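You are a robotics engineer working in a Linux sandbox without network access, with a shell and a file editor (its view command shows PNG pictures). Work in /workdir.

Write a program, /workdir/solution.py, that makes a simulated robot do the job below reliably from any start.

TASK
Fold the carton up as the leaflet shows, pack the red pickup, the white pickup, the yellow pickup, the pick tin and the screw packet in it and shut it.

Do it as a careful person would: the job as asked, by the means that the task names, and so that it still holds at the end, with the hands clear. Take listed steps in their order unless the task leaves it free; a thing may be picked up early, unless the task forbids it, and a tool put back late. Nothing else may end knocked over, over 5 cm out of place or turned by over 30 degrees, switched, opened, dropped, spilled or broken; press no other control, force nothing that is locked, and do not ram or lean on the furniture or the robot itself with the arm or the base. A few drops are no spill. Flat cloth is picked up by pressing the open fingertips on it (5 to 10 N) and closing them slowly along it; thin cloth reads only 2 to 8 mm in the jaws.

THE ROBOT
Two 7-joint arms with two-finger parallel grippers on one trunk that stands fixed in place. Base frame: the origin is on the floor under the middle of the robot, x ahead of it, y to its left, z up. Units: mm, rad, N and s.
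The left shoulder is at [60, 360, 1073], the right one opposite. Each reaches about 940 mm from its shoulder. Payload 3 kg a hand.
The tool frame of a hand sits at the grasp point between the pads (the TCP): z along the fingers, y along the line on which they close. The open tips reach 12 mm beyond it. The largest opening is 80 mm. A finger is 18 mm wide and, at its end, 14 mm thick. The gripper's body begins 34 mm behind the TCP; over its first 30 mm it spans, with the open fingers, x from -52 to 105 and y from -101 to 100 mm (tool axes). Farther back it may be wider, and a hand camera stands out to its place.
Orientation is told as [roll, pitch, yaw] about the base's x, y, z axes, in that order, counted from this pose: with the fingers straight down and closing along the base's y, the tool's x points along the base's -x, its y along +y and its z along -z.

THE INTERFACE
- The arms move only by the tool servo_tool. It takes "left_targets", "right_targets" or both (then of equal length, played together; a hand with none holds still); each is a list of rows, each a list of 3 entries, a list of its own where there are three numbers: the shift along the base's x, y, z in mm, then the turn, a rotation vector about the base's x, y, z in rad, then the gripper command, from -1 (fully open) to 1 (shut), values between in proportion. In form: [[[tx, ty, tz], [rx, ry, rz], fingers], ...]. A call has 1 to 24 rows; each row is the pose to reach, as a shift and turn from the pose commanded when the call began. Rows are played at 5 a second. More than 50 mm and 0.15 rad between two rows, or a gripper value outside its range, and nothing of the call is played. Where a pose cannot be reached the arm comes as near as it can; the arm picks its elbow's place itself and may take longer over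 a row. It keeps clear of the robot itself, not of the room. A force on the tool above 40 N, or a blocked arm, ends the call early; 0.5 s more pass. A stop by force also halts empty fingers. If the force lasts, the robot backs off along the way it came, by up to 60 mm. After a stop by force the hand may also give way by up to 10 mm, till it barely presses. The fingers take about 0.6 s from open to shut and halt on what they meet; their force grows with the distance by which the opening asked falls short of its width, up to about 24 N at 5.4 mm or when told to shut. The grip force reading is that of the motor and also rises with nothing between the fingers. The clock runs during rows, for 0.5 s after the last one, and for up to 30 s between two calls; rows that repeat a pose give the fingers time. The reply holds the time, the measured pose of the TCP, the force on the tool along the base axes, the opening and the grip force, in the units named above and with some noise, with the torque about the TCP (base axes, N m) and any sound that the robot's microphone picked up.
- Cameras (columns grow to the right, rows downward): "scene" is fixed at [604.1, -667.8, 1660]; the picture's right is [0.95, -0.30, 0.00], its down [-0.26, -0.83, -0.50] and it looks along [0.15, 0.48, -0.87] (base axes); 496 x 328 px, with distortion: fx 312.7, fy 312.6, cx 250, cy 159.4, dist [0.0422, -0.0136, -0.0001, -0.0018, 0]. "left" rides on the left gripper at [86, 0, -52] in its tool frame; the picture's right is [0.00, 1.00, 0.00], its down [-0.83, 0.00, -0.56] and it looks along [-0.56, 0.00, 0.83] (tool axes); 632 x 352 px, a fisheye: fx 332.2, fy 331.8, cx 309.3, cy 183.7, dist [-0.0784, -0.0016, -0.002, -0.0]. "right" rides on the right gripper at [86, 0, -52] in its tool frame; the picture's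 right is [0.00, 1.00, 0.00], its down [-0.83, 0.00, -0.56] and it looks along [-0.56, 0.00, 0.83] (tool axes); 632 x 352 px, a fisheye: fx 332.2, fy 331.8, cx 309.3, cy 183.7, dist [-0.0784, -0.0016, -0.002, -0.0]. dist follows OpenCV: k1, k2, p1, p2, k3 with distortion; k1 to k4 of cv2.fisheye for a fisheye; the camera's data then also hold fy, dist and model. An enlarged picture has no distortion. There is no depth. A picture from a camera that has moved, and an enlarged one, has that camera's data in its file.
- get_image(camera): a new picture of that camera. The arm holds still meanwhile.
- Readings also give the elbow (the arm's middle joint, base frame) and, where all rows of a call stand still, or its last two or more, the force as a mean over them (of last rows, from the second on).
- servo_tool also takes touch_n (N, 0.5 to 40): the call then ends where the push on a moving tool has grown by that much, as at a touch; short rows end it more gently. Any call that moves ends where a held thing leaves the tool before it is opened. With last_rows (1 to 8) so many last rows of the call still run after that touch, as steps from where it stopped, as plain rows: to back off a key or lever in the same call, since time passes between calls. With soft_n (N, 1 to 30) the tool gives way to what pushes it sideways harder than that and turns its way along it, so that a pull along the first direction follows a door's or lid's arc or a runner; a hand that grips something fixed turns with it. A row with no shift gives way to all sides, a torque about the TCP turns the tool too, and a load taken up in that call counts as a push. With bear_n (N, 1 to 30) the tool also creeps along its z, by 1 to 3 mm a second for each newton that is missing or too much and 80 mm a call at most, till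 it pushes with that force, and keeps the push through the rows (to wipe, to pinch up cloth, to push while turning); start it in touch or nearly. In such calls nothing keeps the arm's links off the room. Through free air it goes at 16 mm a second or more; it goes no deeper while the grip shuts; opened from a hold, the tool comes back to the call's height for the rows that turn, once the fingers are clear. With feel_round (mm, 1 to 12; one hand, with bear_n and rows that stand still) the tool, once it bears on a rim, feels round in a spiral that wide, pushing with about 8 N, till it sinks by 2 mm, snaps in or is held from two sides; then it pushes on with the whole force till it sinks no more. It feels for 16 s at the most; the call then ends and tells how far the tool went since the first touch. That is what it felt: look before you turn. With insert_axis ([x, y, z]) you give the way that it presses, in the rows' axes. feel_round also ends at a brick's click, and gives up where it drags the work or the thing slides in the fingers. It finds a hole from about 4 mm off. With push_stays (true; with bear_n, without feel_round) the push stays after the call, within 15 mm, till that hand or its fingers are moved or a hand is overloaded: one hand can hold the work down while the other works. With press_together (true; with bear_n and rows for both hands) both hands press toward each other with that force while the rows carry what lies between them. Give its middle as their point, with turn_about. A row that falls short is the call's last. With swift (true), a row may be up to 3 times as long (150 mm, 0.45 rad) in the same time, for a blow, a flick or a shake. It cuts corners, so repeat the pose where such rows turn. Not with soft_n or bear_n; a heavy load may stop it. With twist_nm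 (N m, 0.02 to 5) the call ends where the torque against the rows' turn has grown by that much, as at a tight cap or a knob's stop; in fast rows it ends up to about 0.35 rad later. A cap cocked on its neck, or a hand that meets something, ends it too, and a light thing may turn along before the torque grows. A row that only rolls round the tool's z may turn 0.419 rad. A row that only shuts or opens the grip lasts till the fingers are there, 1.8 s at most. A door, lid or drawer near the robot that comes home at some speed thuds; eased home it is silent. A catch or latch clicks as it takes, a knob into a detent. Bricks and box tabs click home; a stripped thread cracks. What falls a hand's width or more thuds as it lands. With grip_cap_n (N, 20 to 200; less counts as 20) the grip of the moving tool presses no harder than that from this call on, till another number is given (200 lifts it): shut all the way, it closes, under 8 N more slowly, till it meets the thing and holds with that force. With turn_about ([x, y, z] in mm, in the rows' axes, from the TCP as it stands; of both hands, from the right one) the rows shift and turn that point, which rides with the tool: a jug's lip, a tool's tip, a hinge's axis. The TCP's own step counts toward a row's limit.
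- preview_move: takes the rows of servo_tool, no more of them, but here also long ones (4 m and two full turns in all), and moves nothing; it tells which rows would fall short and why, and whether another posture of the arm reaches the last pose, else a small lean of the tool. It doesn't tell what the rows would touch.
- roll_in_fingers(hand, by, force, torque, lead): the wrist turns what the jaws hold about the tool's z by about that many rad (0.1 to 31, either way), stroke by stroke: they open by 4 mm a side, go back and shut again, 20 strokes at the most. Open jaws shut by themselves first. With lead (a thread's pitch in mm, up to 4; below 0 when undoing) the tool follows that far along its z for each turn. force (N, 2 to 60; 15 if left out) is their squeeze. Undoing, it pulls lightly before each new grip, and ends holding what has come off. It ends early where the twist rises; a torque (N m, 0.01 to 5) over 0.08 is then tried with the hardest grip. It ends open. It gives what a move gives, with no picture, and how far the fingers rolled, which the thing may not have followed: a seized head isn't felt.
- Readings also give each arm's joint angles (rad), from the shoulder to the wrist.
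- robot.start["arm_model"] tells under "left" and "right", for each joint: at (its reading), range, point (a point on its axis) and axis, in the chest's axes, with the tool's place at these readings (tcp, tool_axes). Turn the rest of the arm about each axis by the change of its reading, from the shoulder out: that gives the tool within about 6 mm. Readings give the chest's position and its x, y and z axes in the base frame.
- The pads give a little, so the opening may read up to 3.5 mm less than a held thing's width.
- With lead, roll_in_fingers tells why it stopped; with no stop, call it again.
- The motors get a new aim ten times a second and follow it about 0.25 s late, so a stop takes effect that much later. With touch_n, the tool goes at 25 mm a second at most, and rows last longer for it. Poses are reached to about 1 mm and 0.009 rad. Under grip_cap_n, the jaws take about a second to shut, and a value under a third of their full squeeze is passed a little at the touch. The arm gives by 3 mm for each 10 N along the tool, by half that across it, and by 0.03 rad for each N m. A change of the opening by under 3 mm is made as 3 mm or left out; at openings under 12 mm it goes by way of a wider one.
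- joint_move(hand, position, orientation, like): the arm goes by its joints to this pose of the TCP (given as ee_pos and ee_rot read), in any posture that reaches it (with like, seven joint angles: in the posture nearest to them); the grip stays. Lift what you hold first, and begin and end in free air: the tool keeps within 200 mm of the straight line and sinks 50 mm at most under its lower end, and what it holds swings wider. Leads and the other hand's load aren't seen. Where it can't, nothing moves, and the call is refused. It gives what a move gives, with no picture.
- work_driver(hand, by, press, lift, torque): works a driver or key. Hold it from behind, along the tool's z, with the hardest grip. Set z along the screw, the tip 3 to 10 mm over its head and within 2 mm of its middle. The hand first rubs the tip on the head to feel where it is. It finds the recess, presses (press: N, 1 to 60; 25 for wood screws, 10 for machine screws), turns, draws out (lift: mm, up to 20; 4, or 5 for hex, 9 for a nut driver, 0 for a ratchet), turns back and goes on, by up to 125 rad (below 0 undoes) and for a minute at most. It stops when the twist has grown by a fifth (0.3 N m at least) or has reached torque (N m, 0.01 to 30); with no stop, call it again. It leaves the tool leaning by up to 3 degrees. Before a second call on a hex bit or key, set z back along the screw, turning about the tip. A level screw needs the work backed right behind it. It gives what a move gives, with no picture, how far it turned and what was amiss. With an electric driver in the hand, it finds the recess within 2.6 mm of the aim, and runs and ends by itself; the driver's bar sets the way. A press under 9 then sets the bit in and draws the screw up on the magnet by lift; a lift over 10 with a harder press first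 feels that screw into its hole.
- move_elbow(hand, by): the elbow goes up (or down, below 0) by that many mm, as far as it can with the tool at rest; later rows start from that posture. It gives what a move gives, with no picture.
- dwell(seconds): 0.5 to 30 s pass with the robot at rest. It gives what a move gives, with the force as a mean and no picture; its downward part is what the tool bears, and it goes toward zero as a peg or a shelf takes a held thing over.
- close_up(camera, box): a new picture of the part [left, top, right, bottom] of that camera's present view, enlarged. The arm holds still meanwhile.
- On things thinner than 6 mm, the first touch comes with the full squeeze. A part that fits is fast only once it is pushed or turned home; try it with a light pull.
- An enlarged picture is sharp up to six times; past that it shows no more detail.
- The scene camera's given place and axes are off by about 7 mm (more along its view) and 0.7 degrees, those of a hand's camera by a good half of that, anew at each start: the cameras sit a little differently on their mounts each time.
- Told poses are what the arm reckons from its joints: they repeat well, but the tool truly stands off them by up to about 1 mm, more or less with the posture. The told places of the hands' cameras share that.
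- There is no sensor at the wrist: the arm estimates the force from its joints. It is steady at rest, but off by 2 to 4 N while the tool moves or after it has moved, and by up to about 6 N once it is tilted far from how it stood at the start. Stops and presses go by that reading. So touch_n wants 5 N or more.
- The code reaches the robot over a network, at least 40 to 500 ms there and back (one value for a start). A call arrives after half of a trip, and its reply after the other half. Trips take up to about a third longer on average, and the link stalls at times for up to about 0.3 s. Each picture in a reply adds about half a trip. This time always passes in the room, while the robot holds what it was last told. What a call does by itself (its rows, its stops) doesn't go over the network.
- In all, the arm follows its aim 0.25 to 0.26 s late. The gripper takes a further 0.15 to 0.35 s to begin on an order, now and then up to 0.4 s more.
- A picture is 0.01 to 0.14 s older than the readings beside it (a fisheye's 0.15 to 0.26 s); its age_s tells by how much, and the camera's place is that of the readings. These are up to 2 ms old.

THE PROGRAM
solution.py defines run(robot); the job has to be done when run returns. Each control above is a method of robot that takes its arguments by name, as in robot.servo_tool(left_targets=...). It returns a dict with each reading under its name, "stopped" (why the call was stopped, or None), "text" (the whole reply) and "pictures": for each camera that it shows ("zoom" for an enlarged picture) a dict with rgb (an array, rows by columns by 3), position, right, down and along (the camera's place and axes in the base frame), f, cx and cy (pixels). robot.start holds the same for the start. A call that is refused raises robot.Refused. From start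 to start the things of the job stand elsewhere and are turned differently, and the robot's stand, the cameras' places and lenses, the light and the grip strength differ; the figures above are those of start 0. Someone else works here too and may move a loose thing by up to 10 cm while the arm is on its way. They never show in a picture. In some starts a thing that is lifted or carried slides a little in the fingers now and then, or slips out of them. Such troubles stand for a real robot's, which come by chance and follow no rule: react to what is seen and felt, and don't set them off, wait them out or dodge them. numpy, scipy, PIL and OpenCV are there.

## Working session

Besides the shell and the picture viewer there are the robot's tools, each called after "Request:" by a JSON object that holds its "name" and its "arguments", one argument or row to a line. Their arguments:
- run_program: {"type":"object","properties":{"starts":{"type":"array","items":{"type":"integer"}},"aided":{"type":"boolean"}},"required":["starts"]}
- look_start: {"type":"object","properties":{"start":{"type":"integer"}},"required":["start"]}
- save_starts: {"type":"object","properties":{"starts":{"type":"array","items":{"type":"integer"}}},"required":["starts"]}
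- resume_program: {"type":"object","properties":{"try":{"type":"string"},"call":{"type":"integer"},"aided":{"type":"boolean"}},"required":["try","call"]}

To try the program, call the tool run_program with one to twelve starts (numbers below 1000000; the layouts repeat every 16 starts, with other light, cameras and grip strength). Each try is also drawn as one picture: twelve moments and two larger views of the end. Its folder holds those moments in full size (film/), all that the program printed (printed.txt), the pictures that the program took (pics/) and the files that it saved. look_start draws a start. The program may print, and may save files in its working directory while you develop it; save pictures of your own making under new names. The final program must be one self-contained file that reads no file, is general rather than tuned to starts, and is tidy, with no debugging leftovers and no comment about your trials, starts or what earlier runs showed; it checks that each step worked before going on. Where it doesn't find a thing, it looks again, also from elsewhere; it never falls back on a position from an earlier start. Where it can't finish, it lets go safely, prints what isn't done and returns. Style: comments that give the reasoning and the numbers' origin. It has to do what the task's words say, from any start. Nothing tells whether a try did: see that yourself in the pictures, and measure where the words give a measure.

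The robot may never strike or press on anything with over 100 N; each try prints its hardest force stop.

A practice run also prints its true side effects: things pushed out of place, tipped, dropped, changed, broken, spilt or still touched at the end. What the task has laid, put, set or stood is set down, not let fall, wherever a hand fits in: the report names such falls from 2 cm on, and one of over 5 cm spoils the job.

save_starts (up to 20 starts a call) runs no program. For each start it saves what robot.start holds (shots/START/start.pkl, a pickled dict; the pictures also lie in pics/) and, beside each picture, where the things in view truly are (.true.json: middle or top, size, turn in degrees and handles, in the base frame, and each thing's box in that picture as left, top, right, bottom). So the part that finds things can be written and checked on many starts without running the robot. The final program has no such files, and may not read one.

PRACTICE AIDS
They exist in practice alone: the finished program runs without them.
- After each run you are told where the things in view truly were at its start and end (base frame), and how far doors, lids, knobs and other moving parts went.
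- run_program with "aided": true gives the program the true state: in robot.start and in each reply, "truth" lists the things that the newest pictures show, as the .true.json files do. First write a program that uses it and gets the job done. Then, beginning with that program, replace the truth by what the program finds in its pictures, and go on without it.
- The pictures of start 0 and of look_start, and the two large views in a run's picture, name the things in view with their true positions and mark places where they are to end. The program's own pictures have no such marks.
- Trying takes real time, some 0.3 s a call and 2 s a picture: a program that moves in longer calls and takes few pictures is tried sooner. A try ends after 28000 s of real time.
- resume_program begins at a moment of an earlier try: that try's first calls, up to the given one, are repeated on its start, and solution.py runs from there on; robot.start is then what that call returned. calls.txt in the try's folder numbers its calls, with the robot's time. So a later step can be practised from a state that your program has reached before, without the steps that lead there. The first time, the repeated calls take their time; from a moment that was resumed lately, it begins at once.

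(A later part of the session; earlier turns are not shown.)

```bash
cd /workdir; cat src/f_tray.py src/z_dev.py; cat dry2.py dry_hooks.py; cat pr.sh mont.py
```

```text
class TrayFolder(Bench):
    """Steps 2 to 6 of the leaflet.

    A crease that is held for some seconds springs back to about 0.66 of its angle less 12 degrees,
    so each panel is bent well past where it is to stand.
    """

    BEHIND = (0, -100, 150), (90, 0, -15)       # the right hand's look from over the lid
    AHEAD = (0, 150, 150), (-90, 0, 5)          # the left hand's look from over the front wall

    def holds(self, hand):
        return self.hands.tcp[hand][2] < self.height(30)

    def hold_front(self):
        """Two fingers of the left hand, far apart so that the blank can't turn, on the flat inner wall."""
        if not self.holds(LEFT):
            self.press(LEFT, (0, 160, CARD), self.axes(-90, 0, 8), OPEN, 25)

    def hold_base(self):
        """The right hand on the base; leaning, its body fits inside the near wall and over the far one."""
        if not self.holds(RIGHT):
            self.press(RIGHT, (25, -50, CARD), self.axes(90, -10, -8), 0, 20)

    # -- step 2: the sides

    def at_side(self, s, y, axes, angle, overlap, push):
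        """The TCP that has the fingers against a side's edge at this angle, reaching `overlap` past that edge."""
        out = s * self.carton.axes[:, 0]
        lean = math.degrees(math.asin(axes[:, 2] @ out))
        tip = (self.carton.place(s * HALF, y, CARD / 2) + 49 * swing(out, UP, angle)
               + CARD / 2 * swing(out, UP, angle - 90) - overlap * swing(out, UP, max(angle, 90 + lean))
               + push * swing(out, UP, max(180, angle + 90)))
        return tip - leading(axes, -out - UP / 2), axes

    def start_far_side(self, attempt):
        """No finger gets under card that lies flat, but pushed against its edge, friction takes it up."""
        if not self.holds(LEFT):
            self.press(LEFT, (-35, 70, CARD), self.axes(-90, -8, 18), 0, 22)
            self.observe(RIGHT, (110, 0, 130), (180, 0, -15))
        axes, push = self.axes(180, 0, -15), (9, 7, 10, 9)[attempt]
        start, _ = self.at_side(FAR, 62, axes, 0, 0, -6)
        self.hands.travel(RIGHT, start + UP * 25, axes, 0, self.height(80))
        rise = [to(*self.at_side(FAR, 62, axes, a, max(0, a - 25) * 0.12, push * min(1, 1.3 - a / 90)), mm=2.5)
                for a in np.linspace(0, 62, 10)[1:]]
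        clear = rise[-1][0] + self.carton.axes[:, 0] * 30 + UP * 5
        self.hands.go(RIGHT, to(start + UP * 6, mm=15), to(start - UP * 0.9, mm=1.5),
                      to(*self.at_side(FAR, 62, axes, 0, 0.7, push), mm=2, wait=0.4), *rise,
                      to(clear, mm=6), to(clear + UP * 50))
        self.carton['side', FAR] = 28

    def fold_side(self, s):
        """Bend a side as far as its ears allow (140 degrees), which leaves it standing at about 83."""
        self.hold_front()
        self.observe(RIGHT, *self.BEHIND, loose=[('side', s)])
        now = self.carton['side', s]

        def pose(angle, push):
            # The near side hangs over the table's edge: a finger that leans out goes under it like a wedge.
            lean = -np.interp(angle, (20, 70), (28, 0)) if s == NEAR else 0
            return self.at_side(s, 55, self.axes(90, lean, -15), angle, 9, push)

        tcp, axes = pose(now, -10)
        self.hands.travel(RIGHT, tcp, axes, 0, self.height(100))
        back = [to(*pose(a, 0), mm=10) for a in np.linspace(146, 72, 6)]
        self.hands.go(RIGHT, *[to(*pose(a, 2), mm=5, deg=3) for a in np.linspace(now, 146, 15)], to(wait=3), *back,
                      to(back[-1][0] + UP * 50 + self.carton.axes[:, 0] * s * 5))
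        self.carton['side', s] = 83

    def fold_sides(self):
        def started():
            if self.carton['side', FAR] > 0:
                self.observe(RIGHT, (110, 0, 130), (180, 0, -15), {('side', FAR): (0, 60)})
            return self.carton['side', FAR] > 12

        self.achieve('lifting the far side', started, self.start_far_side, tries=4)
        self.lift_off(LEFT, 30)
        self.hands.travel(RIGHT, self.carton.place(*self.BEHIND[0]), self.axes(*self.BEHIND[1]), OPEN, 0)
        for s in (FAR, NEAR):
            def stands():
                if self.carton['side', s] > 70:
                    self.observe(RIGHT, *self.BEHIND, {('side', s): (0, 100)})
                return self.carton['side', s] > 76

            self.achieve('folding a side up', stands, lambda _: self.fold_side(s))

    # -- step 3: the ears

    def fold_ear(self, hand, axes, s, end, height):
        """Sweep an ear round its upright crease with the side of the shut fingers."""
        crease = self.carton.place(s * 91, FRONT_EAR if end > 0 else BACK_EAR, 0)
        straight, inward = end * self.carton.axes[:, 1], -s * self.carton.axes[:, 0]
        corners = np.array([axes @ vec(x, y, z) for x in (-HALF_FINGER, HALF_FINGER)
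                            for y in (-FINGER, FINGER) for z in (-5, TIP)])

        def tcp(angle, gap=0):
            way = swing(straight, inward, angle + 90)
            share = np.exp(corners @ way / 1.5)         # the corner that touches, changing over smoothly
            touching = share @ corners / share.sum()
            touching += way * ((corners @ way).max() - touching @ way)
            # Past square the finger slides up and toward the crease, or the ear's corner jams on the base.
            point = (crease + swing(straight, inward, angle) * np.interp(angle, (40, 90, 140), (45, 33, 38))
                     - way * (gap + CARD / 2) - touching)
            tip = self.height(height + np.interp(angle, (40, 100), (-8, 4)))
            return vec(*point[:2], tip - leading(axes, -UP)[2])

        name = ('front ear' if end > 0 else 'back ear', s)
        now = max(self.carton[name] - 10, 0)
        self.hands.travel(hand, tcp(now, 14), axes, 0, self.height(100))
        self.hands.go(hand, *[to(tcp(a), mm=7) for a in np.linspace(now, 142, 19)], to(wait=3),
                      *[to(tcp(a), mm=10) for a in np.linspace(142, 62, 7)], to(tcp(62) + UP * 55))
        self.carton[name] = 80

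    def fold_ears(self):
        sides = [('side', NEAR), ('side', FAR)]
        for s in (NEAR, FAR):
            def folded():
                if self.carton['back ear', s] > 60:
                    self.observe(RIGHT, *self.BEHIND, {('back ear', s): (0, 100)}, sides)
                return self.carton['back ear', s] > 62

            def fold(_):
                self.hold_front()
                self.fold_ear(RIGHT, self.axes(90), s, -1, 25)

            self.achieve('folding a back ear in', folded, fold)
        self.lift_off(LEFT, 120)
        for s in (FAR, NEAR):
            def folded():
                self.hold_base()
                self.observe(LEFT, *self.AHEAD, {('front ear', s): (0, 100)}, sides)
                return self.carton['front ear', s] > 62

            def fold(_):
                # At the far ear the hand is turned so that its body passes the right hand, and leans to reach.
                axes = self.axes(135, -9, 9) if s == FAR else self.axes(-90, 0, 10)
                self.fold_ear(LEFT, axes, s, 1, 29 if s == FAR else 25)

            self.achieve('folding a front ear in', folded, fold)

    # -- steps 4 to 6: the front wall, its top and the inner wall

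    def start_front(self, _):
        """Hook the leaning fingers under the corner that hangs over the table's edge and raise the three panels."""
        axes = self.axes(-90, -40, 0)
        x, _, yaw = self.on_table()
        tip_x = min(-69, (170 * sin(yaw) - x) / cos(yaw) - 6)       # 6 mm short of the table
        if tip_x < -78:
            raise Trouble('the front wall no longer hangs over the edge')
        rise = (tip_x + 82) / math.tan(math.radians(40))            # from the tip up to where the card's edge rests

        def tcp(angle, radius, x=tip_x, below=0):
            return (self.carton.place(x, HALF + radius * cos(angle), radius * sin(angle) - rise - below)
                    - axes @ vec(-HALF_FINGER, FINGER, TIP))

        self.hands.travel(LEFT, tcp(0, 84, -112, 9), axes, 0, self.height(100))
        self.hands.go(LEFT, to(tcp(0, 84, below=9), mm=8), to(tcp(0, 84), mm=3),
                      *[to(tcp(a, 84 - a / 12), mm=5) for a in np.linspace(0, 68, 9)[1:]], to(wait=2),
                      *[to(tcp(a, 84), mm=10) for a in (55, 40, 25, 14)], to(tcp(14, 84, -112), mm=10),
                      to(tcp(14, 84, -112) + UP * 70))
        self.carton.update(front=26, top=8, inner=3)

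    def roll_front(self, _):
        """One finger raises the wall and lays its top over; then the other comes round outside and they pinch."""
        def finger(y, z, axes, opening=40, x=-35, corner=(0, FINGER / 2)):
            tcp = self.carton.place(x, y, z) - axes @ vec(corner[0], -opening / 2 - corner[1], TIP)
            return tcp, axes, opening

        def under_end(*angles):
            a, b, c = np.cumsum(angles)
            return (vec(0, HALF + 9, 0.5) + WALL * swing(EY, UP, a) + 6 * swing(EY, UP, b) + 49 * swing(EY, UP, c)
                    + CARD / 2 * swing(EY, UP, c - 90) - 10 * swing(EY, UP, max(c, 90)))[1:]

        axes = self.axes(-90, -11, 10)
        now = [self.carton[name] for name in ('front', 'top', 'inner')]
        stages = [now] + [k for k in ((35, 22, 8), (49, 30, 10), (60, 30, 10), (70, 30, 8), (80, 28, 8), (87, 28, 8))
                          if sum(k) > sum(now) + 5]
        y, z = under_end(*now)
        self.hands.travel(LEFT, *finger(y + 10, z, axes), self.height(130))
        self.hands.go(LEFT, *[to(*finger(*under_end(*k), axes), mm=5) for k in stages])
        self.report('curl')
        # Pressed close to its creases, the wall's top bears on the ears and so draws the sides upright.
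        for y, z in ((67, 77), (66, 66), (66, 57), (66, 49)):
            self.hands.go(LEFT, to(*finger(y, z, axes), mm=4))
            self.report(z)
        pivot = dict(x=-42, corner=(HALF_FINGER, FINGER))
        self.hands.go(LEFT, to(*finger(60, 50, axes, **pivot), mm=4), to(*finger(43, 52, axes, **pivot), mm=4))
        self.lift_off(RIGHT, 20)
        self.hands.go(RIGHT, to(self.carton.place(20, -120, 150)))
        self.hands.go(LEFT, *[to(*finger(43, 52, self.axes(-90 * t, -8 - 3 * t, 10 * t * t), **pivot), mm=8, deg=6)
                              for t in np.linspace(1, 0, 10)])
        self.report('pivot')
        axes = self.axes(0, -5, 0)
        for y, z, opening in ((49, 43, 40), (49, 35, 40), (51, 28, 33), (55, 22, 28), (55, 14, 28)):
            self.hands.go(LEFT, to(*finger(y, z, axes, opening, x=-33), mm=3))
            self.report(z)
        tcp, _, _ = finger(72, 11, axes, 9, x=-33)
        self.hands.go(LEFT, to(tcp, opening=0, mm=3, wait=0.8))
        self.report('shut')
        for rock in (-7, 5, -7):        # rocking walks the tabs over the base; three layers of card are 9 mm
            if self.hands.width(LEFT) < 11:
                break
            self.hands.go(LEFT, to(axes=turn(self.carton.axes[:, 0] * rock) @ axes, deg=1.7), to(axes=axes, deg=1.7))
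            self.report(f'rock {rock}')
        # The palm presses the wall's top down, so that the tabs drop into their slots.
        self.hands.go(LEFT, to(tcp - UP * 10, mm=2))
        self.report('press')
        self.hands.go(LEFT, to(opening=13, wait=0.4), to(tcp - UP * 18, mm=2))
        self.report('press more')
        self.hands.go(LEFT, to(tcp, mm=4), to(opening=40, wait=0.4), to(tcp + UP * 70, mm=25))
        self.carton.update(front=90, top=88, inner=92)

    def fold_front(self):
        chain = {'front': (0, 100), 'top': (0, 100), 'inner': (0, 100)}
        ends = [('side', NEAR), ('side', FAR), ('front ear', NEAR), ('front ear', FAR)]

        def started():
            self.hold_base()
            if self.carton['front'] > 0:
                self.observe(LEFT, *self.AHEAD, chain)
            return self.carton['front'] > 12

        self.achieve('lifting the front wall', started, self.start_front)
        self.roll_front(0)
        self.carton.update(dict.fromkeys(ends, 89))
        self.observe(LEFT, *self.AHEAD, chain, ends)


# ================================================================ dev harness
import pickle, glob, copy, time
TN={'front':'front wall','top':'wall top','inner':'inner wall','back':'back wall','lid':'lid','flap':'lid flap'}
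for _s,_n in((NEAR,'right'),(FAR,'left')): TN.update({('side',_s):_n+' side',('front ear',_s):_n+' front ear',('back ear',_s):_n+' back ear',('wing',_s):_n+' lid wing'})
def short(k): return k[:2].upper() if isinstance(k,str) else ''.join(w[0] for w in k[0].split()).upper()+'nf'[k[1]>0]
class Spy:
    def __init__(s,robot): s._r=robot; s.start=robot.start; s.Refused=robot.Refused; s.n=0; s.truth={}; s.fresh=set(); s.eat(robot.start)
    def eat(s,r):
        T=[t for t in r.get('truth') or [] if 'centre' in t]
        if T: s.fresh={t['name'] for t in T}
        for t in T: s.truth[t['name']]=t
        if r.get('stopped') and 'asked' not in r['stopped']: print('   STOP',r['stopped'][:110])
        for l in r.get('text','').split('\n'):
            if 'out of reach' in l or 'heard' in l or 'leant' in l: print('   NOTE',l[:170])
        return r
    def __getattr__(s,k):
        f=getattr(s._r,k)
        def g(**kw): s.n+=1; return s.eat(f(**kw))
        return g
def true_carton(spy):
    T=spy.truth
    if 'carton' not in T: return None
    c=T['carton']; d=Carton.flat(*c['centre'][:2],740,wrap(c['yaw']-180))
    for k,n in TN.items():
        if 'carton '+n in T: d[k]=T['carton '+n].get('now',0)
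    return d
def dev(Base):
    class Dev(Base):
        show=()
        def __init__(s,robot): s.spy=Spy(robot); s.data=[]; s.saved={}; s.seen=[]; super().__init__(s.spy)
        def report(s,tag,hand=LEFT,keys=('front','top','inner',('side',NEAR),('side',FAR),('front ear',NEAR),('front ear',FAR))):
            t=true_carton(s.spy); f=lambda v:' '.join('%.0f'%x for x in v)
            print('  ',tag,f'e[{f(s.hands.lag(hand))}] F[{f(s.hands.force(hand))}] w{s.hands.width(hand):.0f}',*([f'{short(k)}{t[k]:.0f}' for k in keys]+['d',f([t[k]-s.carton[k] for k in('x','y','yaw')])] if t else []))
        def view(s,hand):
            v=super().view(hand); s.seen.append(v); return v
        def observe(s,hand,point,angles,scans=(),loose=()):
            prior=Carton(s.carton); s.seen=[]
            try: v=super().observe(hand,point,angles,scans,loose)
            finally:
                t=true_carton(s.spy); s.data.append(dict(hand=hand,pics=[x.picture for x in s.seen],mount=dict(s.mount[hand]),mat=s.mat[hand],prior=dict(prior),scans=dict(scans),loose=list(loose),got=dict(s.carton),true=t and dict(t),stage=s.stage))
                pickle.dump(s.data[-1],open('obs%04d.pkl'%s.spy.n,'wb')); s.data.clear()
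            c=s.carton; q=fit_carton([v],c,{'x':.01},reaches=(3,))[1]
            print(f'  see{s.spy.n} {hand[0]} q{q:.2f} {c["x"]:.0f} {c["y"]:.0f} {c["yaw"]:.1f}',*(['err',*['%.1f'%(c[k]-t[k]) for k in('x','y','yaw')]] if t else []),*[f'{short(k)}{c[k]:.0f}'+(f'/{t[k]:.0f}' if t else '') for k in [*scans,*loose]])
            return v
        def state(s):
            d={k:v for k,v in s.__dict__.items() if k not in('robot','hands','spy','data','saved','seen')}
            d={k:(('C',dict(v)) if isinstance(v,Carton) else v) for k,v in d.items()}
            return copy.deepcopy((d,s.hands.tcp,s.hands.axes,s.hands.opening,s.hands.clicks,s.spy.truth,s.spy.n))
        def key(s): r=s.hands.reading; return (r['clock'],*r['left_ee_pos'],*r['right_ee_pos'])
        def restore(s):
            k0=np.array(s.key()); ds=lambda k:np.linalg.norm((k-k0)*[.3,1,1,1,1,1,1])
            for f in sorted(glob.glob('/workdir/runs/*/ckpt.pkl'),reverse=True):
                D=pickle.load(open(f,'rb')); k=min(D,key=ds)
                if ds(k)<1.2:
                    d,s.hands.tcp,s.hands.axes,s.hands.opening,s.hands.clicks,tr,s.spy.n=D[k]; s.spy.truth={**tr,**s.spy.truth}
                    s.__dict__.update({k:(Carton(v[1]) if isinstance(v,tuple) and v[0]=='C' else v) for k,v in d.items()}); print('restored',f[14:-9],s.stage); return s.stage
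            raise SystemExit('no checkpoint')
        def stages(s,names):
            names=names.split()
            if s.hands.reading['clock']>0: names=names[names.index(s.restore()):]
            for n in names:
                s.stage=n; s.saved[s.key()]=s.state(); pickle.dump(s.saved,open('ckpt.pkl','wb')); print(f'== {n} call {s.spy.n} t{s.hands.reading["clock"]:.0f}')
                if n=='end': break
                try: getattr(s,n)()
                except Trouble as t: print('TROUBLE',t); break
                if n=='survey': print('   z %.2f'%s.carton['z'],'front %.0f %.1f'%(s.front['x'],s.front['yaw']),'room %.0f'%s.room,[round(v,1) for v in s.mount[RIGHT].values()])
                if n=='calibrate_left': print('  ',[round(float(v),1) for v in s.mount[LEFT].values()])
    return Dev
"""dry2.py CLASS "stages" x y yaw room : kinematic dry run of the new program (vision returns what is expected)"""
import sys,glob,pickle,numpy as np
import coll,kin
src=''.join(open(f).read() for f in sorted(glob.glob('/workdir/src/[a-x]_*.py'))); N={}; exec(compile(src,'sol','exec'),N); globals().update(N)
S=pickle.load(open('/workdir/shots/15/start.pkl','rb')); K={LEFT:kin.KL,RIGHT:kin.KR}
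class Mock:
    class Refused(Exception): pass
    def __init__(s):
        s.p={h:vec(*S[h+'_ee_pos']) for h in K}; s.R={h:DOWN_AXES for h in K}; s.g={h:-1 for h in K}; s.q={h:np.array(S[h+'_joint angles']) for h in K}; s.t=0; s.n=0; s.start=s.rep(); s.said=set()
    def rep(s):
        r={'clock':s.t,'stopped':None,'text':'','pictures':S['pictures']}
        for h in K: r.update({h+'_ee_pos':list(s.p[h]),h+'_ee_rot':list(kin.rpy_of(s.R[h])),h+'_grip_width':40*(1-s.g[h]),h+'_contact_force':[0,0,0],h+'_joint angles':list(s.q[h])})
        return r
    def say(s,kind,msg):
        import traceback
        w=[f.name for f in traceback.extract_stack() if f.filename=='sol' and f.name not in('go','together','achieve','<lambda>','view_from')]; k=(kind,tuple(w[-3:]))
        if k not in s.said: s.said.add(k); print(' ','/'.join(w[-3:]),kind,msg)
    def servo_tool(s,**kw):
        s.n+=1; rows={h:kw[h+'_targets'] for h in K if h+'_targets' in kw}; p0,R0=dict(s.p),dict(s.R); worst=(99,); err=0; n=len(next(iter(rows.values()))); assert 0<n<=24
        for i in range(n):
            for h in rows:
                d,a,s.g[h]=rows[h][i]; p,R=p0[h]+d,kin.rv(a)@R0[h]; assert np.linalg.norm(p-s.p[h])<50 and np.linalg.norm(between(s.R[h],R))<.15; s.p[h],s.R[h]=p,R
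                s.q[h],e=K[h].ik(p,R,s.q[h],30)
                if e>1.5 or abs(s.q[h][2])>.9:
                    q2,e2=coll.ikp(K[h],p,R)
                    if e2<e or e2<1.5: s.q[h],e=q2,e2
                if e>err: err,eh=e,(h,p.round(),yaw_and_lean(h,R).round(),s.q[h].round(1))
            if i%3==0 or i==n-1: worst=min(worst,coll.clear(s.q[LEFT],40*(1-s.g[LEFT]),s.q[RIGHT],40*(1-s.g[RIGHT])))
        s.t+=n*.2+.8
        if err>1.5: s.say('short',f'{err:.0f} {eh}')
        if worst[0]<int(__import__('os').environ.get('CL',22)): s.say('clear',f'{worst} L{s.p[LEFT].round()} R{s.p[RIGHT].round()}')
        return s.rep()
    def __getattr__(s,n): return lambda **kw:s.rep()
class Dry(N[sys.argv[1]]):
    def report(s,*a,**k): pass
    def view(s,h): return None
    def observe(s,hand,point,angles,*a,**k): s.view_from(hand,s.carton.place(*point),s.axes(*angles))
exec(open('/workdir/dry_hooks.py').read())
m=Mock(); j=Dry(m); x,y,yaw,room=map(float,sys.argv[3:7]); j.carton=Carton.flat(x,y,740,yaw); j.front=Carton.flat(531,0,740,0); j.room=room
j.hands.lag=lambda h:vec(0,0,10)
j.park(LEFT)
for n in sys.argv[2].split():
    if n=='tray': j.carton.update({k:89 for k in CREASES if k not in('back','lid','flap') and k[0]!='wing'}); continue
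    getattr(j,n)()
print('dry',m.n,'calls',round(m.t),'s',[round(v) for v in j.on_table()])
#!/bin/bash
cut -c1-${2:-170} $(ls -d /workdir/runs/* | tail -1)/printed.txt | head -${1:-100}
import sys,glob,numpy as np,cv2
from PIL import Image
def mont(files,cols=3,out='v/a.png',scale=1):
    ims=[np.array(Image.open(f).convert('RGB')) for f in files]
    H=max(i.shape[0] for i in ims); W=max(i.shape[1] for i in ims)
    o=[]
    for f,i in zip(files,ims):
        z=np.zeros((H,W,3),np.uint8); z[:i.shape[0],:i.shape[1]]=i; cv2.putText(z,f.split('/')[-1][:-4],(4,14),0,.5,(255,0,0),1); o.append(z)
    cols=min(cols,len(o))
    while len(o)%cols: o.append(o[0]*0)
    m=np.vstack([np.hstack(o[i:i+cols]) for i in range(0,len(o),cols)])
    if scale!=1: m=cv2.resize(m,None,fx=scale,fy=scale,interpolation=cv2.INTER_AREA)
    Image.fromarray(m).save(out)
if __name__=='__main__':
    run=sys.argv[1] if len(sys.argv)>1 and sys.argv[1]!='-' else sorted(glob.glob('runs/*'))[-1]
    if not run.startswith('runs'): run=glob.glob(f'runs/{int(run):03d}_*')[0]
    pat=sys.argv[2] if len(sys.argv)>2 else '*'
    fs=[f for f in sorted(glob.glob(f'{run}/pics/{pat}.png')) if '/000_' not in f]
    if len(sys.argv)>3: fs=eval('fs['+sys.argv[3]+']')
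    print(run,len(fs)); mont(fs,cols=int(sys.argv[4]) if len(sys.argv)>4 else (2 if len(fs)<5 else 3),scale=float(sys.argv[5]) if len(sys.argv)>5 else (1 if len(fs)<5 else .8))
```

View /workdir/start0/pics/000_scene.png

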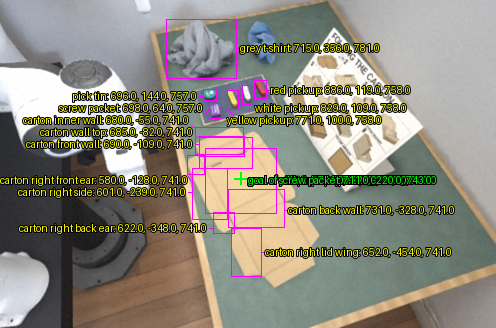

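```bash
cd /workdir; echo "N['fit_carton']=lambda v,c,*a,**k:(c,1)" > dry_hooks.py; for a in "699 -320 -17 -72" "697 -191 30 60" "721 -164 -7 70"; do python dry2.py TrayFolder "lay_blank calibrate_left fold_sides fold_ears fold_front" $a & done; wait; cat p3.py p4.py p5.py
```

```text
  fold_sides/start_far_side clear (17, 'body', 'box') L[ 567. -152.  746.] R[ 727. -148.  769.]
  fold_sides/fold_side clear (16, 'wrist', 'wrist') L[590. -65. 742.] R[ 675. -160.  791.]
  fold_ears/fold/fold_ear clear (-27, 'wrist', 'wrist') L[ 645. -160.  787.] R[ 626. -264.  747.]
  fold_ears/folded/travel clear (-12, 'body', 'wrist') L[593. -70. 890.] R[ 626. -264.  747.]
  fold_front/roll_front clear (-7, 'box', 'wrist') L[ 582. -122.  848.] R[ 626. -264.  747.]
  fold_front/roll_front/lift_off clear (-57, 'wrist', 'wrist') L[ 581. -183.  812.] R[ 626. -264.  767.]
dry 90 calls 280 s [62, -220, 0]
  fold_sides/start_far_side clear (17, 'body', 'box') L[567. -96. 746.] R[727. -92. 769.]
  fold_ears/fold/fold_ear clear (-14, 'wrist', 'wrist') L[ 645. -104.  787.] R[ 626. -208.  747.]
  fold_ears/folded/travel clear (12, 'body', 'wrist') L[593. -14. 890.] R[ 626. -208.  747.]
  fold_front/roll_front clear (6, 'box', 'wrist') L[582. -65. 848.] R[ 626. -208.  747.]
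  fold_front/roll_front/lift_off clear (-40, 'wrist', 'wrist') L[ 581. -127.  812.] R[ 626. -208.  767.]
dry 84 calls 260 s [62, -164, 0]
  fold_sides/start_far_side clear (17, 'body', 'box') L[ 567. -218.  746.] R[ 727. -214.  769.]
  fold_sides/fold_side clear (14, 'wrist', 'wrist') L[ 590. -131.  742.] R[ 675. -226.  791.]
  fold_ears/fold/fold_ear clear (6, 'body', 'box') L[ 645. -226.  787.] R[ 626. -329.  747.]
  fold_front/roll_front clear (12, 'wrist', 'wrist') L[ 581. -249.  812.] R[ 626. -329.  747.]
  fold_front/roll_front/lift_off clear (11, 'wrist', 'wrist') L[ 581. -249.  812.] R[ 626. -329.  767.]
dry 90 calls 281 s [62, -286, 0]
EX=A(1,0,0)
def e3(t): return A(0,-cos(t),sin(t))
def lidpt(bw,l,s): return A(0,-86.5,1.5)+49.5*e3(bw)+s*e3(bw+l)
def tool(z,y): return np.array([np.cross(y,z),y,z]).T
def clamp(b,x=-20,F=24):
    c,C,W=frame(b); R=C@ori(0); p=W(x,83.5,7.9+12.6)
    b.go(L,A(*p[:2],max(b.p[L][2],810)),R,G(30)); b.go(L,p+UP*6,v=15); b.go(L,g=G(13)); b.go(L,p-UP*F*.6,v=2); b.go(L,g=1); s2(b,L,'clamp')
def drag(b,to):
    c,C,W=frame(b); R=C@ori(0,-5); q=A(-50,83.5,27)
    b.go(L,W(*q)+UP*45,R,G(30)); b.go(L,W(*q),v=15); b.go(L,g=1)
    b.go(L,A(*to,740)+q,ori(0,-5),v=15); s2(b,L,'dragged'); b.go(L,g=G(30)); b.go(L,b.p[L]+A(25,0,3),ori(0,-15)); b.go(L,g=1)
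def tilter(b):
    c,C,W=frame(b); p0,R0_=b.p[L],b.R[L]; E=W(0,88,0); X=C[:,0]
    return lambda a:(E+rv(-X*math.radians(a))@(p0-E),rv(-X*math.radians(a))@R0_,1)
def take_flap(b):
    c,C,W=frame(b); tilt=tilter(b)
    R=C@ori(0,0,-60); p=W(25,-310,124)
    b.go(Rt,p+A(0,-70,60),R,-1)
    b.play({L:[tilt(a) for a in(5,10,15,20)]},w=.04)
    b.go(Rt,p+A(0,-70,0)); b.go(Rt,p,v=15); b.go(Rt,g=1); s2(b,Rt,'grip')
    def at(bw,l,lf): return W(*(lidpt(bw,l,162)+34*e3(bw+l+lf)+25*EX)),C@ori(0,0,bw+l+lf-90),1
    k0=(8,8,24); b.play({L:[tilt(0)],Rt:[at(*k0)]},v=8,w=.04); s2(b,Rt,'flat')
    for k in ((3,3,90),(3,3,104)): b.play({Rt:[at(*x) for x in np.linspace(k0,k,7)]},v=15); k0=k; s2(b,Rt,f'{k} BW{bw(b)}')
    b.note(b.r.dwell(seconds=3))
    b.play({Rt:[at(*x) for x in np.linspace(k0,(0,2,56),7)]},v=15)
    b.go(Rt,g=G(20)); b.go(Rt,b.p[Rt]-b.R[Rt][:,2]*50); s2(b,Rt,'rest')
def fork(b,h,H,u,n,R,r,t0,t1,gap=12,hold=3):
    """finger A folds the panel about the hinge through H (fingertip level) from u toward n; finger B backs the other panel"""
    def at(t,back=0):
        d=u*cos(t)+n*sin(t); m=-u*sin(t)+n*cos(t)
        K=d*r-m*(1.5+back); ku,kn=K@u,K@n-13.6*np.interp(t,[80,100],[1,0])
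        w=kn+1.5+np.interp(t,[100,125],[gap,0])
        return H+u*(ku+9*(1-abs(R[:,2]@u)))+n*(kn-w/2)-R[:,2]*12.6,R,G(w)
    p,_,g=at(t0,6); b.go(h,p-R[:,2]*60,R,g); b.go(h,p,v=20)
    b.play({h:[at(t) for t in np.linspace(t0,125,9)]},v=6); s2(b,h,'125')
    b.play({h:[at(t) for t in np.linspace(125,t1,5)[1:]]},v=4)
    b.note(b.r.dwell(seconds=hold)); s2(b,h,'dw')
    b.play({h:[at(t) for t in np.linspace(t1,80,7)[1:]]},v=8); b.go(h,b.p[h]-R[:,2]*60); s2(b,h,'rest')
def bw(b):
    T=b.truth; c,C,W=frame(b); q=C.T@(A(*T['carton lid']['centre'])-c); l=T['carton lid']['now']
    return round(min(np.arange(-10,100),key=lambda a:np.linalg.norm(lidpt(a,l,81)-q)))
def lid_up(b):
    c,C,W=frame(b); tilt=tilter(b); R=C@ori(90,0,-45); o=R@A(-9,0,12.6)
    at=lambda y,z:(W(20,y,z)-o,R,1)
    b.go(Rt,*at(-360,110)); b.go(Rt,*at(-360,60))
    b.play({L:[tilt(a) for a in(5,10,15,20)]},w=.04); b.go(Rt,*at(-266,85),v=20); s2(b,Rt,'under')
    b.play({L:[tilt(0)],Rt:[at(-252,100)]},v=8,w=.04); s2(b,Rt,f'flat BW{bw(b)}')
def back_up(b):
    c,C,W=frame(b); R=C@ori(90,0,-45); o=R@A(-9,0,12.6)
    at=lambda q:(W(*q+20*EX)-o,R,1)
    for k in((35,8),(55,8),(75,10),(88,14)):
        b.go(Rt,*at(lidpt(*k,145)-1.5*e3(sum(k)+90)),v=12); s2(b,Rt,f'{k} BW{bw(b)}')
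    b.note(b.r.dwell(seconds=3)); b.look('scene')
    b.play({Rt:[at(lidpt(*k,145)) for k in((85,10),(65,5),(45,3),(28,3))]},v=20); s2(b,Rt,f'rest BW{bw(b)}')
    b.go(Rt,b.p[Rt]-R[:,2]*50)
def press(b,F=26):
    c,C,W=frame(b); p=W(-10,83.5,7.9+12.6)
    b.go(L,g=G(20)); b.go(L,p+UP*8,C@ori(0),v=5); b.go(L,g=G(13)); b.go(L,p-UP*F*.6,v=2); b.go(L,g=1); s2(b,L,'clamp')
def lid_frame(b):
    c,C,W=frame(b); a=bw(b); l=b.truth['carton lid']['now']; t=a+l
    return C,t,C@e3(t),C@e3(t+90),(lambda x,s:W(*(lidpt(a,l,s)+x*EX)))
def wing(b,sg):
    C,t,e,n,P=lid_frame(b); u=sg*C[:,0]; H=P(sg*82,131); h=Rt
    def at(a,r=33): return H+(u*cos(a)+n*sin(a))*r+e*12.6,C@ori(90-sg*(90-a),0,t-90)
    p,R=at(0); b.go(h,p+e*70,R,G(60)); b.go(h,p,v=20); b.go(h,g=1); s2(b,h,'grip'); sq(b,h)
    b.play({h:[at(a) for a in np.linspace(0,130,14)]},w=.1); b.note(b.r.dwell(seconds=2)); s2(b,h,f'130 BW{bw(b)}')
    b.play({h:[at(a) for a in np.linspace(130,72,7)]},w=.1); b.go(h,g=G(20)); b.go(h,b.p[h]+e*60); s2(b,h,f'rest BW{bw(b)}')
def wing2(b,sg,F=158):
    c,C,W=frame(b); u=sg*C[:,0]; h=Rt; a0=bw(b); t0=a0+b.truth['carton lid']['now']
    def at(a,t,back=0):
        r=np.interp(a,[70,120],[35,30])
        PA=r*A(cos(a),sin(a))+(1.5+back)*A(sin(a),-cos(a)); PB=A(min(-20,PA[0]),-1.5)
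        d=PA-PB; w=np.linalg.norm(d); al=math.degrees(math.atan2(*d))
        M=(PA+PB)/2+9*A(cos(al),-sin(al)); a1=a0+(t-t0)*.6
        return W(*(lidpt(a1,t-a1,143)+sg*82*EX))+u*M[0]+C@e3(t+90)*M[1],C@ori(90+sg*(90-al),0,t-90),G(w)
    p,R,g=at(60,t0-8,4); b.go(h,p-R[:,2]*50,R,g); b.go(h,p,v=20); t=t0+25
    b.go(h,*at(60,t,4),v=15); s2(b,h,f'pre BW{bw(b)}')
    for k in((60,90),(90,120),(120,F)): b.play({h:[at(a,t) for a in np.linspace(*k,5)[1:]]},v=5); s2(b,h,f'{k[1]}')
    b.note(b.r.dwell(seconds=3))
    b.play({h:[at(130,t),at(110,t),at(85,t,3),at(85,t0,3)]},v=12); b.go(h,b.p[h]-b.R[h][:,2]*50); s2(b,h,f'rest BW{bw(b)}')
def slide(b,to,yaw=0):
    """left hand (pinching) moves the tray"""
    c,C,W=frame(b); q=C.T@(b.p[L]-c); Q=C.T@b.R[L]
    b.truth['carton']={**b.truth['carton'],'centre':[*to,741],'yaw':yaw+180}
    b.go(L,A(*to,740)+Rz(yaw)@q,Rz(yaw)@Q,v=15,w=.05); s2(b,L,'slid')
def twist(b,sg,c,C,T,sag=6,be=25,F=110):
    h=Rt; Q=C@Rx(-T); E=c+C@A(0,88,0); e=Q@e3(-sag); n=Q@e3(90-sag); u=sg*C[:,0]
    H=E+Q@(lidpt(-sag,0,0)+A(sg*82,-88,0))
    def at(a):
        d=u*cos(a)+n*sin(a); z=-(e*cos(be)+d*sin(be)); x=-sg*(d*cos(be)-e*sin(be))
        return H+e*135+d*33,np.array([x,np.cross(z,x),z]).T
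    p,R=at(0); b.go(h,p-R[:,2]*50+UP*30,R,G(70)); b.go(h,p,v=20); b.go(h,g=1); s2(b,h,'grip'); sq(b,h)
    for k in((0,60),(60,90),(90,F)): b.play({h:[at(a) for a in np.linspace(*k,5)[1:]]},w=.1); s2(b,h,f'{k[1]}')
    b.note(b.r.dwell(seconds=2)); b.look('scene')
    b.play({h:[at(a) for a in np.linspace(F,58,5)]},w=.1); b.go(h,g=G(30)); b.go(h,b.p[h]-b.R[h][:,2]*60); s2(b,h,f'rest'); sq(b,h)
def crush(b,h,H,u,Lf,R0_,f0,f1,hold=3):
    """flat fingertip on the panel's edge, along its arc"""
    def at(a,pre):
        R=rv(np.cross(UP,u)*math.radians(np.interp(a,[55,115],[30,0])))@R0_
        return H+UP*1.5+(Lf-pre)*d2(u,a)+UP*np.interp(a,[90,160,178],[0,1.5,2])+d2(u,a-90)*np.interp(a,[120,160],[2,0])-R[:,2]*12.6,R
    p,R=at(f0,-6); b.go(h,p+UP*60,R,1); b.go(h,p,v=20); b.go(h,*at(f0,2),v=2); s2(b,h,'on')
    for k in((f0,90),(90,120),(120,f1)): b.play({h:[at(a,np.interp(a,[f0,f0+12,110,140],[2,5,5,2])) for a in np.linspace(*k,6)[1:]]},v=4); s2(b,h,f'{k[1]}')
    b.note(b.r.dwell(seconds=hold)); s2(b,h,'dw')
    b.play({h:[at(a,0) for a in np.linspace(f1,125,4)[1:]]+[(at(125,0)[0]+UP*15,)]},v=6); b.go(h,b.p[h]+UP*50); s2(b,h,'rest')
def repinch(b,q=A(-50,83.5,44),lean=-10):
    c,C,W=frame(b); b.go(L,g=G(30)); b.go(L,W(*q),C@ori(0,lean),v=10); b.go(L,g=1); s2(b,L,'pinch')
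def steady(b,F=10):
    c,C,W=frame(b); R=C@ori(-90,0,28); p=W(-10,88,52.5)-R@A(-3,0,12.6)
    b.go(L,g=G(30)); b.go(L,b.p[L]+UP*45); b.go(L,p+UP*30,R,-1); b.go(L,p+UP*5,v=15); b.go(L,p-UP*F*.6,v=2); s2(b,L,'steady')
def shut(b):
    c,C,W=frame(b); tell=lambda k:s2(b,Rt,f'{k} BW{bw(b)}')
    def at(a,l,s=140,yaw=90,lean=None):
        R=C@ori(yaw,0,lean or np.interp(a+l,[100,150],[-45,-30])); n=C@e3(a+l+90)
        return W(*lidpt(a,l,s))-n*1.5-corner(R,n),R,1
    p,R,g=at(28,3); b.go(Rt,p-R[:,2]*50,R,g)
    b.play({Rt:[at(*k) for k in((28,3),(35,8),(55,8),(75,10),(88,14),(90,28),(90,40))]},v=10); tell('50')
    free(b,L,5); b.go(L,W(0,150,90),C@ori(-90,0,35),-1); tell('left off')
    b.play({Rt:[at(*k) for k in((90,48),(89,58))]},v=5); tell('33')
    b.play({Rt:[at(*k) for k in((86,66,120,60,-25),(85,71,95,30,-20),(84,74,72,0,-15))]},v=8); tell('slid')
def tuck(b,depth=66):
    c,C,W=frame(b); tell=lambda k:s2(b,Rt,f'{k} BW{bw(b)}')
    def at(phi,w,lean,a=84,s=66):
        R=C@ori(0,0,-lean); n=C@e3(270-phi)
        return W(*lidpt(a,180-a-phi,s))-n*1.5-R@A(0,w/2,12.6),R,G(w)
    b.play({Rt:[at(22,w,22) for w in(0,20,40,60,78)]},v=6); tell('open')
    b.play({Rt:[at(20,78,32)]},w=.04); b.play({Rt:[at(18,71,32)]},v=3); tell('fork'); b.look(L)
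    R=C@ori(-90,0,35); edge=lambda y,z:(W(0,y,z)-R@A(-9,0,12.6),R,-1)
    b.go(L,*edge(112,87),v=20)
    for k in((95,85),(80,74),(70,66),(depth,65)): b.go(L,*edge(*k),v=3); s2(b,L,f'{k} BW{bw(b)}')
    b.look(L)
    b.play({Rt:[at(14.5,71,32)],L:[edge(depth+1,65)]},v=1.5); tell('14.5')
    b.play({Rt:[at(11.5,71,32)],L:[edge(depth+8,65)]},v=1.5); tell('11.5')
    b.go(L,*edge(100,70),v=4); b.go(L,*edge(140,85)); b.look(L); tell('left off')
    for phi in(6,1,-2,-5): b.play({Rt:[at(phi,71,32,86)]},v=2); tell(phi)
    b.go(Rt,b.p[Rt]+A(0,-4,8),v=2); tell('ease'); b.go(Rt,b.p[Rt]+A(0,-10,60),v=10); tell('off')
    for i in range(2): b.note(b.r.dwell(seconds=20)); b.look(L); tell('wait')
ITEMS={'pick tin':(47,16,(25,-50)),'screw packet':(36,16,(-38,-48)),'red pickup':(20,17,(42,20)),'white pickup':(20,17,(0,20)),'yellow pickup':(20,17,(-42,20))}
def pack(b,n):
    w,hgt,slot=ITEMS[n]; h=L; T=b.truth[n]; p=A(*T['centre'][:2],749+6+12.6); yaw=T['yaw']%180-180 if n!='pick tin' else -90
    r=np.linalg.norm((p-SH[L])[:2])
    if r>800:
        d=A(-sin(yaw),cos(yaw),0); R=ori(yaw-90,*(-d[:2]*28)); at=lambda k,z:(A(*p[:2],749+z)+d*k-corner(R,-UP,30),R,G(30))
        b.go(h,*at(26,70)); b.go(h,*at(26,3),v=15); b.go(h,*at(26-(r-790)-12,3),v=5); b.go(h,b.p[h]+d*5+UP*60); b.look(L); print(n,T['centre'],'->',b.truth[n]['centre'],b.truth[n]['yaw'],b.truth[n]['tilt'])
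        T=b.truth[n]; p=A(*T['centre'][:2],749+6+12.6); yaw=T['yaw']%180-180
    R=ori(yaw); b.go(h,p+UP*62,R,G(w+20)); b.go(h,p,v=15); b.go(h,g=1); b.go(h,p+UP*2); f0=b.note(b.r.dwell(seconds=1))['left_contact_force']
    b.go(h,p+UP*62,v=15); f1=b.note(b.r.dwell(seconds=1))['left_contact_force']; print(n,'w',b.last['left_grip_width'],f0,f1)
    c,C,W=frame(b); q=W(*slot,3+6+12.6); lean=np.interp(np.linalg.norm((q-SH[L])[:2]),[800,830],[0,14]); R=C@ori(-90,0,lean); q=q+UP*(1+lean*.35)
    b.go(h,q+UP*66,R,v=30); b.go(h,q+UP*8,v=15); b.go(h,q,v=3); s2(b,h,'down'); b.go(h,g=G(w+7)); b.go(h,q+UP*66,v=15); b.look(L)
    print('   at',(C.T@(A(*b.truth[n]['centre'])-frame(b)[0])).round(),b.truth[n]['yaw'],b.truth[n]['tilt'])
def on_lid(W,C,a,l,s,x,yaw,lean,w=76):
    """the +y finger's tip on the lid's outer face"""
    R=C@ori(yaw,0,lean); n=C@e3(a+l+90)
    P=np.array([R@A(i,w/2+j,12.6) for i in(-9,9) for j in(0,13.6)]); o=P.mean(0); o=o+n*((P@n).max()-o@n)
    return W(*(lidpt(a,l,s)+x*EX))-n*1.5-o,R,G(w)
def astride(W,C,phi,gap=0,zr=38,w=76):
    """rear finger behind the back wall at height zr, front finger on the lid at elevation phi"""
    lam=phi+math.degrees(math.asin((1.5-(1.5+gap)*sin(phi)+(51-zr)*cos(phi))/w)); R=C@ori(0,0,-lam)
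    return W(0,-88-gap,zr)-R@A(0,-w/2,12.6),R,G(w)
def steady2(b,F=10):
    c,C,W=frame(b); R=C@ori(-90,0,28); p=W(0,88,52.5)-R@A(-3,0,12.6)
    b.go(L,p+UP*35,R,-1); b.go(L,p+UP*5,v=15); b.go(L,p-UP*F*.6,v=2); s2(b,L,'steady')
def shut2(b):
    c,C,W=frame(b); tell=lambda k:s2(b,Rt,f'{k} BW{bw(b)}'); at=lambda *k:on_lid(W,C,*k)
    p,R,g=at(26,3,142,-45,90,-48); b.go(Rt,p-R[:,2]*50,R,g); b.go(Rt,p,v=20)
    b.play({Rt:[at(a,l,142,-45,90,-48) for a,l in((35,4),(50,8),(65,10),(78,14),(88,22))]},v=12); tell('70')
    b.play({Rt:[at(88,22+4*t,142,-45*(1-t),90*(1-t),-48) for t in np.linspace(0,1,7)]},v=12); tell('turned')
    b.play({Rt:[at(89,26+14*t,142-72*t,0,0,-48-3*t) for t in np.linspace(0,1,5)]},v=8); tell('slid')
    b.play({Rt:[astride(W,C,47,6,42)]},v=4,w=.04); tell('47')
    free(b,L,5); b.go(L,W(0,150,90),C@ori(-90,0,20),-1); tell('left off')
    b.play({Rt:[astride(W,C,*k) for k in((40,5,41),(32,4,40),(26,2,39),(22,1,38))]},v=3,w=.04); tell('fork'); b.look(L)
    return c,C,W
def tuck2(b,c,C,W):
    tell=lambda k:s2(b,Rt,f'{k} BW{bw(b)}'); at=lambda phi,gap=1:astride(W,C,phi,gap)
    R=C@ori(-90,0,20)
    def edge(phi,lf,r,pre):
        q=lidpt(88,92-phi,162)+r*e3(180-phi+lf)-1.5*e3(270-phi+lf)-A(0,pre,0)
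        return W(*q)-R@A(-9,0,12.6),R,-1
    b.go(L,*edge(22,56,32,-20),v=20); b.go(L,*edge(22,56,32,0),v=5); s2(b,L,'at')
    for k in((72,2),(88,4),(103,6)): b.go(L,*edge(22,k[0],32,k[1]),v=3); s2(b,L,f'{k} BW{bw(b)}')
    b.look(L)
    for phi,lf,r in((17,101,33),(13,98,24),(10,92,17)):
        b.play({Rt:[at(phi-1.5)],L:[edge(phi,lf,r,6)]},v=2,w=.03); tell(phi); s2(b,L)
    b.look(L)
    b.go(L,b.p[L]+C@A(0,25,4),v=3); b.go(L,b.p[L]+C@A(0,50,20)); b.look(L); tell('left off')
    for phi in(4,-1,-4,-7): b.play({Rt:[at(phi)]},v=2,w=.03); tell(phi)
    b.go(Rt,b.p[Rt]+A(0,-5,10),v=2); tell('ease'); b.go(Rt,b.p[Rt]+A(0,-10,60),v=10); tell('off')
    for i in range(2): b.note(b.r.dwell(seconds=20)); b.look(L); tell('wait')
```

```bash
cd /workdir; cat coll.py; cat kin.py | head -60; ./mk TrayFolder "survey lay_blank calibrate_left fold_sides fold_ears fold_front end"; python -c "import solution"; nproc
```

```text
from kin import *
def grid(xs,ys,zs,r): return [(x,y,z,r) for x in xs for y in ys for z in zs]
def hand_spheres(w):
    S=grid((-7,7),np.linspace(-88,88,12),(-46,-64,-82,-100),12)
    for s in(-1,1): S+=[(0,s*(w/2+7),4,10),(0,s*(w/2+14),-12,10),(0,s*(w/2+17),-27,11)]
    S+=[(93,0,-63,19),(70,0,-75,9),(50,0,-83,9)]+grid((-41,),(-7,7),(-53,-71),13)+[(0,0,-125,44),(0,68,-130,26),(0,-75,-118,12),(0,0,-160,46),(0,0,-210,50),(0,0,-245,50)]
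    return np.array(S,float)
def spheres(K,q,w):
    x,R,P,Ax=K.fk(q); S=hand_spheres(w); out=[np.c_[x+S[:,:3]@R.T,S[:,3]]]
    wr,el,sh=P[4],P[3],P[0]; a5=Ax[4]*np.sign(Ax[4]@(wr-el)); a6=Ax[5]
    ex=[np.r_[wr,56],np.r_[wr+a6*60,50]]
    for t in np.linspace(0,1,8): ex.append(np.r_[wr-a5*(40+260*t)+a6*(70*max(0,1-t*1.4)),42+20*min(1,t*1.4)])
    for t in np.linspace(0,1,6): ex.append(np.r_[el+(sh-el)*t,75])
    return np.vstack(out+[np.array(ex)])
def clear(ql,wl,qr,wr):
    a=spheres(KL,ql,wl); b=spheres(KR,qr,wr)
    D=np.linalg.norm(a[:,None,:3]-b[None,:,:3],axis=2)-a[:,None,3]-b[None,:,3]
    i,j=np.unravel_index(D.argmin(),D.shape); nh=len(hand_spheres(0))
    nm=lambda i:'body' if i<96 else 'finger' if i<102 else 'cam' if i<105 else 'box' if i<109 else 'wrist' if i<nh+2 else 'arm'
    return round(D.min()),nm(i),nm(j)
def ikp(K,p,R):
    """start from a posture aimed at the target, elbow up"""
    sh=K.pt[0]; az=math.atan2(p[1]-sh[1],p[0]-sh[0]); best=None
    for q7 in (0,-2.5,1.5):
        q=np.array([az*K.ax[0][2],.7,0,1.5,0,.9,q7]); q,e=K.ik(p,R,q)
        if best is None or e<best[1]-.5: best=(q,e)
    return best
def check(pl,Rl,wl,pr,Rr,wr,tag=''):
    ql,el=ikp(KL,pl,Rl); qr,er=ikp(KR,pr,Rr)
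    print(tag,'errL %.0f errR %.0f'%(el,er),'q4 %.2f %.2f q7 %.2f %.2f'%(ql[3],qr[3],ql[6],qr[6]),clear(ql,wl,qr,wr))
import pickle, numpy as np, math
from lib0 import *
class Kin:
    def __init__(s,m,chest=(0,0,1073)):
        s.q0=np.array(m['at']); s.rng=np.array(m['range']); s.pt=np.array(m['point'])+chest; a=np.array(m['axis']); s.ax=a/np.linalg.norm(a,axis=1)[:,None]
        s.tcp=np.array(m['tcp'])+chest; s.Rt=np.array(m['tool_axes']).T
        s.K=[np.array([[0,-a[2],a[1]],[a[2],0,-a[0]],[-a[1],a[0],0]]) for a in s.ax]
    def fk(s,q):
        R=np.eye(3); t=np.zeros(3); P=[];A=[]
        for i in range(7):
            P.append(R@s.pt[i]+t); A.append(R@s.ax[i]); d=q[i]-s.q0[i]
            Q=np.eye(3)+math.sin(d)*s.K[i]+(1-math.cos(d))*s.K[i]@s.K[i]
            t=t+R@(s.pt[i]-Q@s.pt[i]); R=R@Q
        return R@s.tcp+t,R@s.Rt,np.array(P),np.array(A)
    def ik(s,p,R,q=None,n=80):
        q=s.q0.copy() if q is None else np.array(q,float)
        for _ in range(n):
            x,Q,P,A=s.fk(q); E=R@Q.T
            e=np.r_[p-x,300*Rot.from_matrix(E).as_rotvec()]
            if np.linalg.norm(e)<.3: break
            J=np.vstack([np.cross(A,x-P).T,300*A.T])
            dq=J.T@np.linalg.solve(J@J.T+100*np.eye(6),e); dq*=min(1,.3/np.abs(dq).max())
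            q=np.clip(q+dq,s.rng[:,0]+.02,s.rng[:,1]-.02)
        return q,np.linalg.norm(e)
d=pickle.load(open('/workdir/shots/0/start.pkl','rb'))
KL=Kin(d['arm_model']['left']); KR=Kin(d['arm_model']['right'])
if __name__=='__main__':
    for tilt in (0,15,30,45,60):
        out=[]
        for az in (-45,):
          dv=np.array([math.cos(math.radians(az)),math.sin(math.radians(az)),0])
          R=Rz(az)@Ry(-tilt)@R0
          best=0;q=None
          for r in range(700,1000,10):
            q,e=KL.ik(np.array([60,360,755.])+r*dv,R,q)
            if e<1: best=r; qq=q
          print(tilt,best,qq.round(2))
2
```

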